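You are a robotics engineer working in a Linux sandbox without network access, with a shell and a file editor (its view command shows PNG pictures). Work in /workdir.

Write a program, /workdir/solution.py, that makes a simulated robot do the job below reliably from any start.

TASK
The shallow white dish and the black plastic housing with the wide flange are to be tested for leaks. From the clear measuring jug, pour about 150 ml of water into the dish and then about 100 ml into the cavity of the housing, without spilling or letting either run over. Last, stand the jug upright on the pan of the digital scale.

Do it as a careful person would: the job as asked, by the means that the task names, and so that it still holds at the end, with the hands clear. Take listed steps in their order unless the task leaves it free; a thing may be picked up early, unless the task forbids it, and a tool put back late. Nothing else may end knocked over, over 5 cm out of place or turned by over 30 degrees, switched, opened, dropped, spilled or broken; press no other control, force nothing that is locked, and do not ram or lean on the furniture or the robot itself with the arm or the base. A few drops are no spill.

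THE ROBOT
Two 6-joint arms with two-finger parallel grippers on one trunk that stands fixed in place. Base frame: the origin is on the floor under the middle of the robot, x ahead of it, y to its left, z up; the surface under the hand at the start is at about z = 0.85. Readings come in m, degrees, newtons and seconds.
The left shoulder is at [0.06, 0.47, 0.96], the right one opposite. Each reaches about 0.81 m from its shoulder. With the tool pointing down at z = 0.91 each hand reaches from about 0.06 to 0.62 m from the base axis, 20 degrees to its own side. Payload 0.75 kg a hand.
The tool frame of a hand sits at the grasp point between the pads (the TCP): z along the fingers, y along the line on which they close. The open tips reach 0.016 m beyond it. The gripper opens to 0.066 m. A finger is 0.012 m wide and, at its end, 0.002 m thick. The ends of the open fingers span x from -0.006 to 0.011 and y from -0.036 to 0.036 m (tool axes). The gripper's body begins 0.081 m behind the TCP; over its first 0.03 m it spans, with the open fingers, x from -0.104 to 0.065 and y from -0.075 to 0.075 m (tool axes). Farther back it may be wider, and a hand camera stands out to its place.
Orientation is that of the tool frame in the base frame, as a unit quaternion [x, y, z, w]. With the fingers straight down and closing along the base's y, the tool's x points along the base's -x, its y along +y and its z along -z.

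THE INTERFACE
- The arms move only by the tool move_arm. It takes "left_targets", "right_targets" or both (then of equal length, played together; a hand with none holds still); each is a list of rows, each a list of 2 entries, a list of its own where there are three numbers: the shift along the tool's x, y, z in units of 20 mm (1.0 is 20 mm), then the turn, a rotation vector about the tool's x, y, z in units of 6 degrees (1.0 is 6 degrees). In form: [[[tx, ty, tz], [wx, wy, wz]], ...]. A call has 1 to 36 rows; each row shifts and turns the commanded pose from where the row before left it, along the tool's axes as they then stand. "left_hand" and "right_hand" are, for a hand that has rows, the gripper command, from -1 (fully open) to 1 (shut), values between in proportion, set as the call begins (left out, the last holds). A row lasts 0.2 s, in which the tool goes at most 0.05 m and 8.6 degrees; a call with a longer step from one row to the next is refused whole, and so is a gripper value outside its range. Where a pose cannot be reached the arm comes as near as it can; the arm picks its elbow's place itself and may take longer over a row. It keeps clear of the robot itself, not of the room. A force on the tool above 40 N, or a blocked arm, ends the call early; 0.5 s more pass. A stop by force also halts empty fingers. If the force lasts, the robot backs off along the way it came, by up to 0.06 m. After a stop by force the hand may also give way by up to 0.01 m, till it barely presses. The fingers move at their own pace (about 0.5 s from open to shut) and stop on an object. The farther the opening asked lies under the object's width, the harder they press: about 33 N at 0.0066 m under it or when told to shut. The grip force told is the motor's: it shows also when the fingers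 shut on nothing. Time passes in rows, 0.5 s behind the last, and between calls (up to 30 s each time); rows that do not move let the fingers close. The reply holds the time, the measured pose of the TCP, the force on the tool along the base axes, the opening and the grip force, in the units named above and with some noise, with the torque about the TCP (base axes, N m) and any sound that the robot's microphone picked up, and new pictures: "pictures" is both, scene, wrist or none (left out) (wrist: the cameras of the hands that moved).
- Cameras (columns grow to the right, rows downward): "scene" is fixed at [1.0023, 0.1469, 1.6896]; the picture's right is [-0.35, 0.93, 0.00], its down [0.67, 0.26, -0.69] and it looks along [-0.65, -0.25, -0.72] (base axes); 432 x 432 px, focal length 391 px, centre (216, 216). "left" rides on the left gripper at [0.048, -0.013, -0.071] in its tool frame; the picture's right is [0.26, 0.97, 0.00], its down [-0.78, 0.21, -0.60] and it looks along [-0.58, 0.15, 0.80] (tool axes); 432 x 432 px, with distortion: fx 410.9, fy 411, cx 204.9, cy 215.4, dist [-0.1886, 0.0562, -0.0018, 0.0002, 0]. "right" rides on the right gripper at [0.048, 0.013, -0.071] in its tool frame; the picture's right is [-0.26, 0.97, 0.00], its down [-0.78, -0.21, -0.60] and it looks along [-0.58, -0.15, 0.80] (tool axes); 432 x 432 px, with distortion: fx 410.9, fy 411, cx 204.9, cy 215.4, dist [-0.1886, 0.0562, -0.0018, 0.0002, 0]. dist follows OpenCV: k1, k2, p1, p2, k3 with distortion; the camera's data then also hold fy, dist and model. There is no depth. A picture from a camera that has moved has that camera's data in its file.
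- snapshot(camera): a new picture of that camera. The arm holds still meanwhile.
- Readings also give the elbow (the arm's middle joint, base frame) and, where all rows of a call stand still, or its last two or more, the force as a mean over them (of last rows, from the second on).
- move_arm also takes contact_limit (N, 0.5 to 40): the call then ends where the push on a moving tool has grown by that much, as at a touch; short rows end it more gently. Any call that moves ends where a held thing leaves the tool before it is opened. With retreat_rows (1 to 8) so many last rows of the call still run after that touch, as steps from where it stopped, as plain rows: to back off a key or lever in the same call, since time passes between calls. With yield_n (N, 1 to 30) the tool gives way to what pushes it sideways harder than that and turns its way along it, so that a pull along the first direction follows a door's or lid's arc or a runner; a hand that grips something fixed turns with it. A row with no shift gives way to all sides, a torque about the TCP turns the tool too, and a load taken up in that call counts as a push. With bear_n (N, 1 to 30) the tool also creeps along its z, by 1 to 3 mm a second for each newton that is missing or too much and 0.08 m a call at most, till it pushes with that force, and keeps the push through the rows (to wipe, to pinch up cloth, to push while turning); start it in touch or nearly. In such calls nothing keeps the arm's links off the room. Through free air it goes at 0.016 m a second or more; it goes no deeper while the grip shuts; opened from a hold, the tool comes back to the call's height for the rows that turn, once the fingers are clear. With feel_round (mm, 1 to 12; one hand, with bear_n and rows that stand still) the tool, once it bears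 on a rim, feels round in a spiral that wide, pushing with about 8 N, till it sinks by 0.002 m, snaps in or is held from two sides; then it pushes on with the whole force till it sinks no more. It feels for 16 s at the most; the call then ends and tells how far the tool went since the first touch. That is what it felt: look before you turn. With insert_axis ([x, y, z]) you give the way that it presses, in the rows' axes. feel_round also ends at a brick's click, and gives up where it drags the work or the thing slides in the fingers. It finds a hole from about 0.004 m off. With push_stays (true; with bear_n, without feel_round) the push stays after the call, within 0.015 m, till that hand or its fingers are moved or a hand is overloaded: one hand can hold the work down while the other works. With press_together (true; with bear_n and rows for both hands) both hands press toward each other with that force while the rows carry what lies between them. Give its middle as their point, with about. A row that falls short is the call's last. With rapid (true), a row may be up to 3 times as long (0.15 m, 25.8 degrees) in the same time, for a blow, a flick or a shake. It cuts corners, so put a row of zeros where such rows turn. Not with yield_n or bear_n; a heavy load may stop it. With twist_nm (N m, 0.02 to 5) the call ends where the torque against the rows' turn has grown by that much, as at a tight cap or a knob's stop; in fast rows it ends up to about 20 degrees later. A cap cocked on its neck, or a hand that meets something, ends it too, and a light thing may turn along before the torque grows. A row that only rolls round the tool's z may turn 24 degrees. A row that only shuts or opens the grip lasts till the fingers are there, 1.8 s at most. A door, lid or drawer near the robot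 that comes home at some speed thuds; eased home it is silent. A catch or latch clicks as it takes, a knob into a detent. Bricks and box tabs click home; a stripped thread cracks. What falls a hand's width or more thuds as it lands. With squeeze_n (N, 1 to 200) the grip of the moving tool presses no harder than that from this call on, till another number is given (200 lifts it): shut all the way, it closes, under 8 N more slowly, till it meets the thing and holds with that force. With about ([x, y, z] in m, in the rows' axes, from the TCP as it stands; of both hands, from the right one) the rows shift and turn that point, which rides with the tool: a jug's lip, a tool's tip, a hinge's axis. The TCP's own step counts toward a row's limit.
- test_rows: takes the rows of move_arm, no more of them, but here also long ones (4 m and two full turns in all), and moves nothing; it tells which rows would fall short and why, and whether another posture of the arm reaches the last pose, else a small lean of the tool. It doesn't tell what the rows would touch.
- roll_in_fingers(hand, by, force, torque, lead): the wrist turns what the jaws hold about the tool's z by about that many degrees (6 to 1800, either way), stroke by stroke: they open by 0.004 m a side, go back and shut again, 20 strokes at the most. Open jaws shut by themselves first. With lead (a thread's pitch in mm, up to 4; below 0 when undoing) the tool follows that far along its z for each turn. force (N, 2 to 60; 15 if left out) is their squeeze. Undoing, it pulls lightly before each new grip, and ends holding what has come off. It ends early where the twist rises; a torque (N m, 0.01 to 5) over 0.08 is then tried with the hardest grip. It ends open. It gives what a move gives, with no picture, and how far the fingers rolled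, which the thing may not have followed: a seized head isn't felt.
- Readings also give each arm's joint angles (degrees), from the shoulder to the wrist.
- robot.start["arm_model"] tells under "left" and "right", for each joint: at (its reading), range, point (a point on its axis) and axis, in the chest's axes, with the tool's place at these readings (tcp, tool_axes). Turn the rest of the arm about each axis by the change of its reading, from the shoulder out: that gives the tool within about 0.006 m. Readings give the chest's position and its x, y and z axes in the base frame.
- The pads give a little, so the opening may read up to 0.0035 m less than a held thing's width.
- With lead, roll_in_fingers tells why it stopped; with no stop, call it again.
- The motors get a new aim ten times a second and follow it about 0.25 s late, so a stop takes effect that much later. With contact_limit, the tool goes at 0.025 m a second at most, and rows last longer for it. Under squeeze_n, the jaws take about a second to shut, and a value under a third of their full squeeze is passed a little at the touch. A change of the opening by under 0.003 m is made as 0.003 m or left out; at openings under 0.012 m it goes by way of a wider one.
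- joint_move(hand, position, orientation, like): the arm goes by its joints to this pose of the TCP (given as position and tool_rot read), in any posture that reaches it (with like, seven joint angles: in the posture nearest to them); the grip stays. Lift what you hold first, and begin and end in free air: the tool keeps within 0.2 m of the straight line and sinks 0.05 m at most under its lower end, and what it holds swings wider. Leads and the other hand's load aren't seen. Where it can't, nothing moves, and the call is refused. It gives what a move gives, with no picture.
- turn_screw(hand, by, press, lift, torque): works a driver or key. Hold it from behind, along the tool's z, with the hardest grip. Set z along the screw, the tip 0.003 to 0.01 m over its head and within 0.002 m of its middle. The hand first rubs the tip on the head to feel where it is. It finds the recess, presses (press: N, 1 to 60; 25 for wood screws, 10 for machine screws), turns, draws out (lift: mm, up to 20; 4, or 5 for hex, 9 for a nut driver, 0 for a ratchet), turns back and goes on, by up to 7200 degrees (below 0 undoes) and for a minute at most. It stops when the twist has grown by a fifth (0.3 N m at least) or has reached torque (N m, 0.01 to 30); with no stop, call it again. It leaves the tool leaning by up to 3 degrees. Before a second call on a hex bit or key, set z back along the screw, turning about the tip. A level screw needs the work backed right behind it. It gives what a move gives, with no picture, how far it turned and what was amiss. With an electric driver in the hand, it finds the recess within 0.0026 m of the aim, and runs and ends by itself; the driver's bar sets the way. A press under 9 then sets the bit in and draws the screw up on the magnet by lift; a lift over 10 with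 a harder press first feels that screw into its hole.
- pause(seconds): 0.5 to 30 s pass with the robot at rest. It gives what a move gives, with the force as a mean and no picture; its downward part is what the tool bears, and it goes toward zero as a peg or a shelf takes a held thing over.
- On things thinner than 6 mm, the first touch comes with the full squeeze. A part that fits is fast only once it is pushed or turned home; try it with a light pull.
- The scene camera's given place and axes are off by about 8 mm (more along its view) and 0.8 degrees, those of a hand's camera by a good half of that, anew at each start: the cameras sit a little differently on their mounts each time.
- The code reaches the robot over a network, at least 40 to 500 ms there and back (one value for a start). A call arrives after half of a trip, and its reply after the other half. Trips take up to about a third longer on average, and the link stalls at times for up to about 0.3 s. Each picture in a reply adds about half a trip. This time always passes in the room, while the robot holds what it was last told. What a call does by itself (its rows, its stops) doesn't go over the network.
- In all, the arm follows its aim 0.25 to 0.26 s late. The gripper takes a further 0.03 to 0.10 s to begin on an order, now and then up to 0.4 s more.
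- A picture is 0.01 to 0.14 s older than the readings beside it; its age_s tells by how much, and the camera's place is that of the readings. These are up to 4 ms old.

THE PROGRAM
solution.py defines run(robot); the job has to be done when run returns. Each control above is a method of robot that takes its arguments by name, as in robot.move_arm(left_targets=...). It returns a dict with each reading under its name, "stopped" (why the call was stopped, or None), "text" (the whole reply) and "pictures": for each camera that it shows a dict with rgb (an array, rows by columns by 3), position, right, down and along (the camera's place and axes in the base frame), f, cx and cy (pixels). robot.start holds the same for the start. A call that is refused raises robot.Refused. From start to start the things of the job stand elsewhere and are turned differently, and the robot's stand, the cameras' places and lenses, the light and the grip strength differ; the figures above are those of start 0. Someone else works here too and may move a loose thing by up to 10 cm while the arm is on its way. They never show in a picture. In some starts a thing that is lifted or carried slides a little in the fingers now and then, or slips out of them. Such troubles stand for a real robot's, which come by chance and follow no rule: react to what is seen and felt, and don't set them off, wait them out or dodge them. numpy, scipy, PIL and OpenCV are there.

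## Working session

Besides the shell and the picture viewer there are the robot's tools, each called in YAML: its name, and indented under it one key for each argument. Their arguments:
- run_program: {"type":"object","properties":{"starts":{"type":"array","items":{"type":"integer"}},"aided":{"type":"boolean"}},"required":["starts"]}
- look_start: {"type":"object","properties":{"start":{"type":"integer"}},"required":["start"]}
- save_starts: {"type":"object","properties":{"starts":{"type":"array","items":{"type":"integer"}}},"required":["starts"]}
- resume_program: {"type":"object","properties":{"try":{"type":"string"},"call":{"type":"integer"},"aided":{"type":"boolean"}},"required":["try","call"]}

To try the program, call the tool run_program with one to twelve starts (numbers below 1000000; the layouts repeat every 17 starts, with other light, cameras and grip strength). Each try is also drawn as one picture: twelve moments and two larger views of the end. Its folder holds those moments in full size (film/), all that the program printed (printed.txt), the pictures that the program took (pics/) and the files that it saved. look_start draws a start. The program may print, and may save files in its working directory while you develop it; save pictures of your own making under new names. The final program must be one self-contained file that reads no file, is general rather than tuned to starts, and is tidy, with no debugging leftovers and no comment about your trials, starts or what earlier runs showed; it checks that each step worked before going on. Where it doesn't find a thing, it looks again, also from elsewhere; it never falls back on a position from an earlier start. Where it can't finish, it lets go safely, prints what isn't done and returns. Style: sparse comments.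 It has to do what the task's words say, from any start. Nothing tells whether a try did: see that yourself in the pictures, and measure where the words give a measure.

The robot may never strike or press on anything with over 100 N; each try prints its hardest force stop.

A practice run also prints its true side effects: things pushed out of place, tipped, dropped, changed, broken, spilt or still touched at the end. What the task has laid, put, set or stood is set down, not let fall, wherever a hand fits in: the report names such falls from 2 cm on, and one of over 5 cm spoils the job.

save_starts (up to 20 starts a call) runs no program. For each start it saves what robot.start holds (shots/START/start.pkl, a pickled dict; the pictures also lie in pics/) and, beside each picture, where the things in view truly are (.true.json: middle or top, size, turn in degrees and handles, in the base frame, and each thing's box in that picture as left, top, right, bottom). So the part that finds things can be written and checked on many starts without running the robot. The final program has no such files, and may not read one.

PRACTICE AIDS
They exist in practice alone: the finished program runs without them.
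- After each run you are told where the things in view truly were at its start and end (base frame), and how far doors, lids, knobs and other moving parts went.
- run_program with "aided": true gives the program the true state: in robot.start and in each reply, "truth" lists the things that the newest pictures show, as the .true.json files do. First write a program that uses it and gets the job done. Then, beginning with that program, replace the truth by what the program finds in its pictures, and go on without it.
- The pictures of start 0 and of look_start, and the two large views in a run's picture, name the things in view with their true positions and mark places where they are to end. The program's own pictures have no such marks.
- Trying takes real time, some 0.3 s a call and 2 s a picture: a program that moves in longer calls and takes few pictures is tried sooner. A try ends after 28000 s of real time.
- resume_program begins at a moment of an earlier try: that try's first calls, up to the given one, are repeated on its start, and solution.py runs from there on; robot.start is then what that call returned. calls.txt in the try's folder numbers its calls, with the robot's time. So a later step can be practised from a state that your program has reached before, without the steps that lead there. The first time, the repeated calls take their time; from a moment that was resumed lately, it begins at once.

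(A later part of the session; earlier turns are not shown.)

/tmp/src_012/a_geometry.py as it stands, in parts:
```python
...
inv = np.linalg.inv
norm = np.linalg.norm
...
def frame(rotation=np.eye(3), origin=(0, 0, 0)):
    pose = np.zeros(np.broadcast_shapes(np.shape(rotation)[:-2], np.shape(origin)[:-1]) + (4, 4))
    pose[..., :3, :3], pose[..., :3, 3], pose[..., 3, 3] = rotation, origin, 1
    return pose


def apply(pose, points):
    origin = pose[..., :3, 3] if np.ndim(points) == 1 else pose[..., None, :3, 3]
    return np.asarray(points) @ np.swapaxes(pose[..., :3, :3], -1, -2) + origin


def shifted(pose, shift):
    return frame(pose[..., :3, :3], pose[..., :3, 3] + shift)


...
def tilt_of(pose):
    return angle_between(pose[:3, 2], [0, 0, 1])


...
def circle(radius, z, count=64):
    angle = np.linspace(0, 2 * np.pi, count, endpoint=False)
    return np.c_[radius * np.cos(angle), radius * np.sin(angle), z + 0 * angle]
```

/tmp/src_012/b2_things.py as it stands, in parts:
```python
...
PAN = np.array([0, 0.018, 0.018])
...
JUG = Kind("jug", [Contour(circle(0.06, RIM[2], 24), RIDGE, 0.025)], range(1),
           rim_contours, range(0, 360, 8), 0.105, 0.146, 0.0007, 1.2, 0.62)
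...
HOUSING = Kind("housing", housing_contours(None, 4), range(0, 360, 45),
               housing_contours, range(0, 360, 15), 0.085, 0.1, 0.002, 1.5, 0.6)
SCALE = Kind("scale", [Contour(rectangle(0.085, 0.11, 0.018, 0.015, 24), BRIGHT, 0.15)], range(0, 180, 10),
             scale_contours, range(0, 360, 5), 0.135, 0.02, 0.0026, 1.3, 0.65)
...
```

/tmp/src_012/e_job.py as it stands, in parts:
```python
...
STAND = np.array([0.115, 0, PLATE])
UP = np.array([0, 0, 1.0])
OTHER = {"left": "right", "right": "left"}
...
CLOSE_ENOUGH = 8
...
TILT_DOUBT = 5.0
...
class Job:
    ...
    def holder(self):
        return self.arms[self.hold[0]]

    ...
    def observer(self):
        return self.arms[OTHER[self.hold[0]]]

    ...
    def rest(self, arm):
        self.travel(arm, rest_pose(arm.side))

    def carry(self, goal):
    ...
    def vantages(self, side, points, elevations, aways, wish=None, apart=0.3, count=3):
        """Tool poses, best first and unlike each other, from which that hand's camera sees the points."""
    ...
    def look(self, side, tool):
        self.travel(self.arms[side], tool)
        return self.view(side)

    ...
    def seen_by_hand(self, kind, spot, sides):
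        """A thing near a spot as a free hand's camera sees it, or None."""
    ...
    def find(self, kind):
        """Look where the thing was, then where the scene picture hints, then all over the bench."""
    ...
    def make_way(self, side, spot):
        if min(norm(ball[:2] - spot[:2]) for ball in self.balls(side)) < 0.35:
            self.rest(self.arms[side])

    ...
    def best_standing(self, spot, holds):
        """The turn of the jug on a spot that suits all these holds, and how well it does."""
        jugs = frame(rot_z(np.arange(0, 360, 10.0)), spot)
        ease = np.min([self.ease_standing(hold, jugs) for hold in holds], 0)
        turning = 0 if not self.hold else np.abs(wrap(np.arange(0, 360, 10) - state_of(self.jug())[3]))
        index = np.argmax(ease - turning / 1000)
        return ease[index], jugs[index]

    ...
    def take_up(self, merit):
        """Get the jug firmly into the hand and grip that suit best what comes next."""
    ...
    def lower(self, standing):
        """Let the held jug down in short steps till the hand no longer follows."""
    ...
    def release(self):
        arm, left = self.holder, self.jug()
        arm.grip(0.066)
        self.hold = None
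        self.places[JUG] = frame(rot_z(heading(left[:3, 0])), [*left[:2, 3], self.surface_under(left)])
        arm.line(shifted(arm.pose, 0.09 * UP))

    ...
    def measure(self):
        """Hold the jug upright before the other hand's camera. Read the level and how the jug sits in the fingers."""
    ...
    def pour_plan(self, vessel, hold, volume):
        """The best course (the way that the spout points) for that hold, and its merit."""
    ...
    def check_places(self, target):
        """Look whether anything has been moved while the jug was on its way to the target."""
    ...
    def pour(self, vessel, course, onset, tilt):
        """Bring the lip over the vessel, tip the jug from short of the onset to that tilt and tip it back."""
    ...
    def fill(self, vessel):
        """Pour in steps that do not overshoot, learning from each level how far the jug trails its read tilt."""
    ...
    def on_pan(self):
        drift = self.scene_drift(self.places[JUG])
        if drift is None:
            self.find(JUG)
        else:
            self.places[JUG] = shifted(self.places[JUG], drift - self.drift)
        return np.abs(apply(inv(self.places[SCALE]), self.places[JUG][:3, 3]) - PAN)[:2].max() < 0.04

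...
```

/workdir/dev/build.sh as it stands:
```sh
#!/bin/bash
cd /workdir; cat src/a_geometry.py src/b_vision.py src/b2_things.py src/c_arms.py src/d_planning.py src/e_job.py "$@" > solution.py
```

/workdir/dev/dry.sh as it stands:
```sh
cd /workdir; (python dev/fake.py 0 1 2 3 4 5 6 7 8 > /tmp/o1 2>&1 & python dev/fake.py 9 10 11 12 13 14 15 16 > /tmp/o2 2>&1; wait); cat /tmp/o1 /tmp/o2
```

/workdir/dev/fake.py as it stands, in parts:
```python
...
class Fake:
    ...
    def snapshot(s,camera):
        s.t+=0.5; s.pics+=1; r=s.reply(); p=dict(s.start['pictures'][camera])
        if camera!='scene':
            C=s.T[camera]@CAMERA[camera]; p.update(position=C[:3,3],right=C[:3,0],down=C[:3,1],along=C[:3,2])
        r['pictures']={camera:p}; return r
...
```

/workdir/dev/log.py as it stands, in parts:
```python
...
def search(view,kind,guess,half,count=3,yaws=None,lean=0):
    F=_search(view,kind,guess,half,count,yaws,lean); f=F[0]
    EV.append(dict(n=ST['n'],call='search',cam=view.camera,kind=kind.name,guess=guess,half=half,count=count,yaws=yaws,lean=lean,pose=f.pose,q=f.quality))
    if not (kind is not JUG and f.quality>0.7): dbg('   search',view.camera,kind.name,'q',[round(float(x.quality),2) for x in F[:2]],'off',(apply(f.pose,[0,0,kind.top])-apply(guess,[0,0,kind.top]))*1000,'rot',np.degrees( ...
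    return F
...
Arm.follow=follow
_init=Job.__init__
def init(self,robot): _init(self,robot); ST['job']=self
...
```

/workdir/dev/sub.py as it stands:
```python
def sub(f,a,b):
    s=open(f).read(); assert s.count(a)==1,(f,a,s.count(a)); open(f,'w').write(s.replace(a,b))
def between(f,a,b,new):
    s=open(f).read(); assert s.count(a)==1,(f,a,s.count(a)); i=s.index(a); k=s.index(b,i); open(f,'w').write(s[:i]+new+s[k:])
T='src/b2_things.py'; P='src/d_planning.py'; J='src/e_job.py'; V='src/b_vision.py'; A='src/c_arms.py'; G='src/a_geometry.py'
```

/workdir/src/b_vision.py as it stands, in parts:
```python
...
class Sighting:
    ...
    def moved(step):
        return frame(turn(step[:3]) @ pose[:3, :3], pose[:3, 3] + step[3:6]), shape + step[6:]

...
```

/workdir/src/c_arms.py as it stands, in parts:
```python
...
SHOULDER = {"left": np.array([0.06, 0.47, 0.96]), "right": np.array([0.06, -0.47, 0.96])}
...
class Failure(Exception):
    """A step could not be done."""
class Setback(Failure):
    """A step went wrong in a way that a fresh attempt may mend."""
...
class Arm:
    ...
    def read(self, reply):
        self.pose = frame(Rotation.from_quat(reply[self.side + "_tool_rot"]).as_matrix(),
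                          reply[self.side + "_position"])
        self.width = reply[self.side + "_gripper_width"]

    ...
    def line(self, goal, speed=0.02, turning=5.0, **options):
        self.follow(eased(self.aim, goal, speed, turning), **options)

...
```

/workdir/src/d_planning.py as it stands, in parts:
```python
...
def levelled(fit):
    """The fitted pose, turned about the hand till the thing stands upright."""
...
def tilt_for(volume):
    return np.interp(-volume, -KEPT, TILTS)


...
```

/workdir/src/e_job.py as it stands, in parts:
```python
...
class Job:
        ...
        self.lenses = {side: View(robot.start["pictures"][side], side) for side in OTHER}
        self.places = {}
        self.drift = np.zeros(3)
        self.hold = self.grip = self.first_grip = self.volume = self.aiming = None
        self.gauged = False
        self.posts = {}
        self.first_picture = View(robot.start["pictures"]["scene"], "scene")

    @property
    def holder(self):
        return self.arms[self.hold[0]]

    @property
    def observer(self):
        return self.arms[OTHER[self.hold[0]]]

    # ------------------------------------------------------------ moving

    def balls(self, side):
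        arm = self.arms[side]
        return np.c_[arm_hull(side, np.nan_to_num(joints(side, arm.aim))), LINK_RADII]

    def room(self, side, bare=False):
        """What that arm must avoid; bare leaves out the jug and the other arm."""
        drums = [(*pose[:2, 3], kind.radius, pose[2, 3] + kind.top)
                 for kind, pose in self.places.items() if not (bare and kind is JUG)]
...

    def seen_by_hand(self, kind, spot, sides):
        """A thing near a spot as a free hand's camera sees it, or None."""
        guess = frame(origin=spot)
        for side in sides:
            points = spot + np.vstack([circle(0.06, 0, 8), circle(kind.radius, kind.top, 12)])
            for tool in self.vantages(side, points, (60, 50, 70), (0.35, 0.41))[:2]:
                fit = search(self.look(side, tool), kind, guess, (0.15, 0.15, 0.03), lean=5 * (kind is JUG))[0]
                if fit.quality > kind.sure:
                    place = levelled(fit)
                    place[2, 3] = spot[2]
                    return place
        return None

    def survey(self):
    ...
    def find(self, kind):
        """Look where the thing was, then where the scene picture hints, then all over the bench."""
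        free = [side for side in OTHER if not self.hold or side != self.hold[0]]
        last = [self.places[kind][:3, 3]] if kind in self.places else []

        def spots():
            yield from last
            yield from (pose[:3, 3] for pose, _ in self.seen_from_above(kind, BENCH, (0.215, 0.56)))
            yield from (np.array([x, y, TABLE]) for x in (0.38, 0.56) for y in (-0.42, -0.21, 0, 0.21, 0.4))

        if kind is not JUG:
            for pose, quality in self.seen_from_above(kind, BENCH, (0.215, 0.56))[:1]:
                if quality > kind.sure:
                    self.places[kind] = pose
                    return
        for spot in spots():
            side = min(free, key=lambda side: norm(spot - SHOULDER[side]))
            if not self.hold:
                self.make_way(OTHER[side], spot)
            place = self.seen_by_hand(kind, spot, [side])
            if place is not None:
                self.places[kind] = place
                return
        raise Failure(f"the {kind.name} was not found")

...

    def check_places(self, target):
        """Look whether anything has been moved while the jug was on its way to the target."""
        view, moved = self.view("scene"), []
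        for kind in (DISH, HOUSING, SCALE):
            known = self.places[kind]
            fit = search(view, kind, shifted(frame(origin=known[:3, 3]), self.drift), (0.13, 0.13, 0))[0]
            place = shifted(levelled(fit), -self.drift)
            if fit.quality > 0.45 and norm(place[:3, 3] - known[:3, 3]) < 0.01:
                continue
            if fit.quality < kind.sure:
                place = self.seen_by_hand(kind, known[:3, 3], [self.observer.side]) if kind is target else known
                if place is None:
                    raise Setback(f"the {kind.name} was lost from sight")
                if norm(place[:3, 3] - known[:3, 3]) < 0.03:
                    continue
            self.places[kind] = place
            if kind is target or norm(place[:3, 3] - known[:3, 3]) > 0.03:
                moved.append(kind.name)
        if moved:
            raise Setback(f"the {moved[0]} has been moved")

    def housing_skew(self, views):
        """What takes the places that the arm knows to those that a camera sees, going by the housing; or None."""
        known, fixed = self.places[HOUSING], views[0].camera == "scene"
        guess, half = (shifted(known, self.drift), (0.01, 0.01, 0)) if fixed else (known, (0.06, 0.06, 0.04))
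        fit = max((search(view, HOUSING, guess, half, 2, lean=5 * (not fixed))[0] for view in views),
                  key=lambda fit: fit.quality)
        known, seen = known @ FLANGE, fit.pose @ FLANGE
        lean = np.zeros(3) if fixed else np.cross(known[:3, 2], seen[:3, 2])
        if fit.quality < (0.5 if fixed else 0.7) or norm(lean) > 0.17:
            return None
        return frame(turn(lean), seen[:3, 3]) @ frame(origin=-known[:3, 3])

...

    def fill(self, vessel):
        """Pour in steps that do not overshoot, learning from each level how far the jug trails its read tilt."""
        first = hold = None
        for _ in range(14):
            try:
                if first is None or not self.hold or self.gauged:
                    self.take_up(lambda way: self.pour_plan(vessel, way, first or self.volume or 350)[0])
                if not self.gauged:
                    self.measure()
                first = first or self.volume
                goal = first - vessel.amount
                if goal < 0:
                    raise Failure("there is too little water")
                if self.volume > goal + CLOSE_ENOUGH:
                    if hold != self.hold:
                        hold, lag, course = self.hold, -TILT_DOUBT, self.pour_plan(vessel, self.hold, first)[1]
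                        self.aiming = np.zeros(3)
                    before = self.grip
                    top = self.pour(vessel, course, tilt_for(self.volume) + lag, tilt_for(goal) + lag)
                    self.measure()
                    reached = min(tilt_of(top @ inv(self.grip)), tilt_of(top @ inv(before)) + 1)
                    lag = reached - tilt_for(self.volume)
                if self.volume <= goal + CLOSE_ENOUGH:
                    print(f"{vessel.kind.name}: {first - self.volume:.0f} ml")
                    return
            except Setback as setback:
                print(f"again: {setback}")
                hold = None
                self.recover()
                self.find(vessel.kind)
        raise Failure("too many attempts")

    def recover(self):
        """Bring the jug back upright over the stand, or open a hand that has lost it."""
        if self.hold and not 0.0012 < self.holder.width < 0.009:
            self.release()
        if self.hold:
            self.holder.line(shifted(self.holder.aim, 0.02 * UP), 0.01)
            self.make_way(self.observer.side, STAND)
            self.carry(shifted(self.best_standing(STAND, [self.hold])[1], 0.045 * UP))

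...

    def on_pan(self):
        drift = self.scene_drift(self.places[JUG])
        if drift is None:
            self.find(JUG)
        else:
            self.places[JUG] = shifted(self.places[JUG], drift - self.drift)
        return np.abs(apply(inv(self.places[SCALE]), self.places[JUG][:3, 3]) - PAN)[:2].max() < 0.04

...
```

```bash
cd /workdir && python3 - <<'EOF'
exec(open('dev/sub.py').read())
sub(J,'''    # ------------------------------------------------------------ moving
''','''    @property
    def free_sides(self):
        return [side for side in OTHER if not self.hold or side != self.hold[0]]

    # ------------------------------------------------------------ moving
''')
sub(J,'''    def seen_by_hand(self, kind, spot, sides):
        """A thing near a spot as a free hand's camera sees it, or None."""
        guess = frame(origin=spot)
        for side in sides:
            points = spot + np.vstack([circle(0.06, 0, 8), circle(kind.radius, kind.top, 12)])
            for tool in self.vantages(side, points, (60, 50, 70), (0.35, 0.41))[:2]:
                fit = search(self.look(side, tool), kind, guess, (0.15, 0.15, 0.03), lean=5 * (kind is JUG))[0]
                if fit.quality > kind.sure:
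                    place = levelled(fit)
                    place[2, 3] = spot[2]
                    return place
        return None
''','''    def seen_by_hand(self, kind, spot):
        """A thing near a spot as the nearest free hand's camera sees it, or None."""
        side = min(self.free_sides, key=lambda side: norm(spot - SHOULDER[side]))
        if not self.hold:
            self.make_way(OTHER[side], spot)
        guess, points = frame(origin=spot), spot + np.vstack([circle(0.06, 0, 8), circle(kind.radius, kind.top, 12)])
        for tool in self.vantages(side, points, (60, 50, 70), (0.35, 0.41))[:2]:
            fit = search(self.look(side, tool), kind, guess, (0.15, 0.15, 0.03), lean=5 * (kind is JUG))[0]
            if fit.quality > kind.sure:
                place = levelled(fit)
                place[2, 3] = spot[2]
                return place
        return None
''')
sub(J,'''        free = [side for side in OTHER if not self.hold or side != self.hold[0]]
        last =''','''        last =''')
sub(J,'''            side = min(free, key=lambda side: norm(spot - SHOULDER[side]))
            if not self.hold:
                self.make_way(OTHER[side], spot)
            place = self.seen_by_hand(kind, spot, [side])
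''','''            place = self.seen_by_hand(kind, spot)
''')
between(J,'    def check_places(self, target):','    def housing_skew','''    def check_places(self, target):
        """Look whether the target, or the housing that could be in the way, has been moved."""
        view = self.view("scene")
        for kind in dict.fromkeys((target, HOUSING)):
            known = self.places[kind][:3, 3]
            fit = max((search(view, kind, frame(origin=known + self.drift), (half, half, 0))[0] for half in (0, 0.13)),
                      key=lambda fit: fit.quality)
            place, allowed = shifted(levelled(fit), -self.drift), 0.012 if kind is target else 0.03
            if fit.quality < (0.45 if norm(place[:3, 3] - known) < allowed else kind.sure):
                if kind is not target:
                    continue
                place, allowed = self.seen_by_hand(kind, known), 0.03
                if place is None:
                    raise Setback(f"the {kind.name} was lost from sight")
            if norm(place[:3, 3] - known) > allowed:
                self.places[kind] = place
                raise Setback(f"the {kind.name} has been moved")

''')
between(J,'    def fill(self, vessel):','    def on_pan','''    def fill(self, vessel):
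        """Pour in steps that do not overshoot, learning from each level how far the jug trails its read tilt."""
        first = hold = None
        shaken = False
        for _ in range(14):
            try:
                if shaken:
                    self.recover()
                    self.find(vessel.kind)
                    hold, shaken = None, False
                if self.hold and not self.gauged:
                    self.measure()
                self.take_up(lambda way: self.pour_plan(vessel, way, first or self.volume or 350)[0])
                if not self.gauged:
                    self.measure()
                first = first or self.volume
                goal = first - vessel.amount
                if goal < 0:
                    raise Failure("there is too little water")
                if self.volume > goal + CLOSE_ENOUGH:
                    if hold != self.hold:
                        hold, lag, course = self.hold, -TILT_DOUBT, self.pour_plan(vessel, self.hold, first)[1]
                        self.aiming = np.zeros(3)
                    before = self.grip
                    top = self.pour(vessel, course, tilt_for(self.volume) + lag, tilt_for(goal) + lag)
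                    self.measure()
                    reached = min(tilt_of(top @ inv(self.grip)), tilt_of(top @ inv(before)) + 1)
                    lag = reached - tilt_for(self.volume)
                if self.volume <= goal + CLOSE_ENOUGH:
                    print(f"{vessel.kind.name}: {first - self.volume:.0f} ml")
                    return
            except Setback as setback:
                print(f"again: {setback}")
                shaken = True
        raise Failure("too many attempts")

    def recover(self):
        """Bring the jug back upright over the stand, or open a hand that has lost it."""
        if self.hold and not 0.0012 < self.holder.width < 0.009:
            self.release()
        if self.hold:
            self.gauged = False
            self.holder.line(shifted(self.holder.aim, 0.035 * UP), 0.01)
            self.make_way(self.observer.side, STAND)
            self.carry(shifted(self.best_standing(STAND, [self.hold])[1], 0.045 * UP))

    def stand_on_scale(self):
        def standing(hold):
            return self.best_standing(apply(self.places[SCALE], PAN), [hold])

        for attempt in range(6):
            try:
                if attempt:
                    self.recover()
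                    self.find(SCALE)
                if self.hold and not self.gauged:
                    self.measure()
                self.take_up(lambda hold: standing(hold)[0])
                arm, goal = self.holder, standing(self.hold)[1]
                self.make_way(self.observer.side, goal[:3, 3])
                self.carry(shifted(goal, 0.05 * UP))
                self.check_places(SCALE)
                self.lower(goal)
                self.release()
                self.rest(arm)
                self.check_places(SCALE)
                if self.on_pan():
                    return
                raise Setback("the jug does not stand on the pan")
            except Setback as setback:
                print(f"again: {setback}")
        raise Failure("too many attempts")

''')
sub('dev/log.py',"_init=Job.__init__","""_cg=Job.check_grip
def cg(self):
    if HOLDPICS: self.robot.snapshot(camera=self.holder.side); EV.append(dict(n=ST['n'],call='holdpic',hold=self.hold,grip=self.grip,pose=self.holder.pose,truth=ST['truth'],by=__import__('sys')._getframe(1).f_code.co_name))
    _cg(self)
Job.check_grip=cg; HOLDPICS=True
_init=Job.__init__""")
EOF
dev/build.sh dev/log.py; sh dev/dry.sh 2>&1 | cut -c1-330
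```

```text
0 pick(r35/24) pour(c300 m0.73) p down pick(l35/0) s:0.8/f0.2/e46 r:1.0/f1.0/e34 pour(c240 m0.76) p down pick(r-35/0) | dish: 150 ml housing: 93 ml Done. | t 311 pics 42 calls 143 cpu 3
1 pick(r-35/12) pour(c110 m1.00) p down pick(l35/0) s:0.8/f0.3/e51 r:1.0/f1.0/e34 pour(c230 m0.82) p p down pick(r-35/0) | dish: 150 ml housing: 100 ml Done. | t 348 pics 50 calls 164 cpu 4
2 pick(r-35/12) pour(c140 m1.00) p down pick(l35/0) s:0.9/f0.3/e40 r:1.0/f1.0/e34 pour(c230 m0.88) p p down pick(r-35/0) | dish: 150 ml housing: 100 ml Done. | t 351 pics 50 calls 164 cpu 4
3 pick(r-35/12) [look/measure -0.01@0] pour(c120 m1.00) p p down pick(l35/0) s:0.5/f0.1/e62 r:1.0/f0.9/e34 pour(c240 m0.59) p p down pick(r-35/0) | dish: 150 ml housing: 100 ml Done. | t 437 pics 66 calls 201 cpu 5
4 pick(r-35/24) pour(c100 m0.73) p down pick(l35/0) s:1.0/f0.3/e36 r:1.0/f1.0/e34 pour(c240 m0.93) p down pick(r-35/0) | dish: 150 ml housing: 100 ml Done. | t 314 pics 42 calls 143 cpu 4
5 pick(r-35/12) pour(c140 m0.80) p down pick(l35/0) s:1.0/f0.5/e35 r:1.0/f0.9/e34 pour(c250 m0.95) p down pick(r-35/0) | dish: 150 ml housing: 100 ml Done. | t 313 pics 42 calls 144 cpu 4
6 pick(r-35/24) pour(c130 m1.00) p p down pick(l35/0) s:0.7/f0.2/e51 r:1.0/f1.0/e34 pour(c230 m0.71) p p down pick(r-35/0) | dish: 150 ml housing: 100 ml Done. | t 378 pics 54 calls 178 cpu 5
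7 pick(r-35/24) down pick(r57/35) pour(c320 m0.54) p down pick(l35/12) s:1.0/f0.6/e29 r:1.0/f0.9/e26 pour(c260 m0.60) p down pick(r-35/0) | dish: 150 ml housing: 95 ml Done. | t 347 pics 45 calls 162 cpu 3
8 pick(r35/0) pour(c300 m0.70) p down pick(l35/0) s:0.8/f0.2/e46 r:1.0/f1.0/e34 pour(c240 m0.72) p down pick(r-35/0) | dish: 150 ml housing: 100 ml Done. | t 324 pics 42 calls 145 cpu 3
9 pick(r-57/35) pour(c120 m0.80) p down pick(l35/0) s:0.6/f0.3/e56 r:1.0/f1.0/e34 pour(c250 m0.76) p down pick(r-35/0) | dish: 150 ml housing: 100 ml Done. | t 314 pics 42 calls 143 cpu 4
10 pick(r57/35) [look/measure -0.92@0] pour(c310 m0.73) p down pick(l35/0) s:1.0/f0.3/e39 r:1.0/f1.0/e34 pour(c240 m0.89) p down pick(r-35/0) | dish: 150 ml housing: 100 ml Done. | t 317 pics 42 calls 144 cpu 3
11 pick(r-35/12) [look/measure -1.29@0] pour(c120 m0.79) p down pick(l35/24) s:0.9/f0.5/e51 r:1.0/f1.0/e26 pour(c250 m0.82) p down pick(r-35/0) | dish: 150 ml housing: 94 ml Done. | t 307 pics 42 calls 143 cpu 3
12 pick(r-35/24) pour(c130 m0.73) p down pick(l35/0) s:1.0/f0.4/e29 r:1.0/f1.0/e34 pour(c240 m0.97) p | dish: 150 ml housing: 95 ml Done. | t 279 pics 39 calls 125 cpu 3
13 pick(r-35/24) pour(c120 m1.00) p p down pick(l35/0) s:0.6/f0.1/e58 r:1.0/f1.0/e34 pour(c240 m0.62) p p | dish: 150 ml housing: 100 ml Done. | t 355 pics 51 calls 161 cpu 5
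14 pick(r-57/35) pour(c100 m0.58) p down pick(l35/0) s:1.0/f0.2/e34 r:1.0/f1.0/e34 pour(c240 m0.88) p p down pick(r-35/0) | dish: 143 ml housing: 100 ml Done. | t 362 pics 50 calls 164 cpu 4
15 pick(r57/35) pour(c310 m0.36) p down pick(l35/0) s:1.0/f0.6/e38 r:1.0/f1.0/e27 pour(c210 m0.98) p | dish: 150 ml housing: 100 ml Done. | t 274 pics 39 calls 126 cpu 4
16 pick(r35/24) pour(c290 m0.93) p down pick(l35/12) s:0.9/f0.7/e41 r:1.0/f0.9/e26 pour(c240 m0.78) p down pick(r-35/0) | dish: 150 ml housing: 100 ml Done. | t 312 pics 42 calls 143 cpu 4
```

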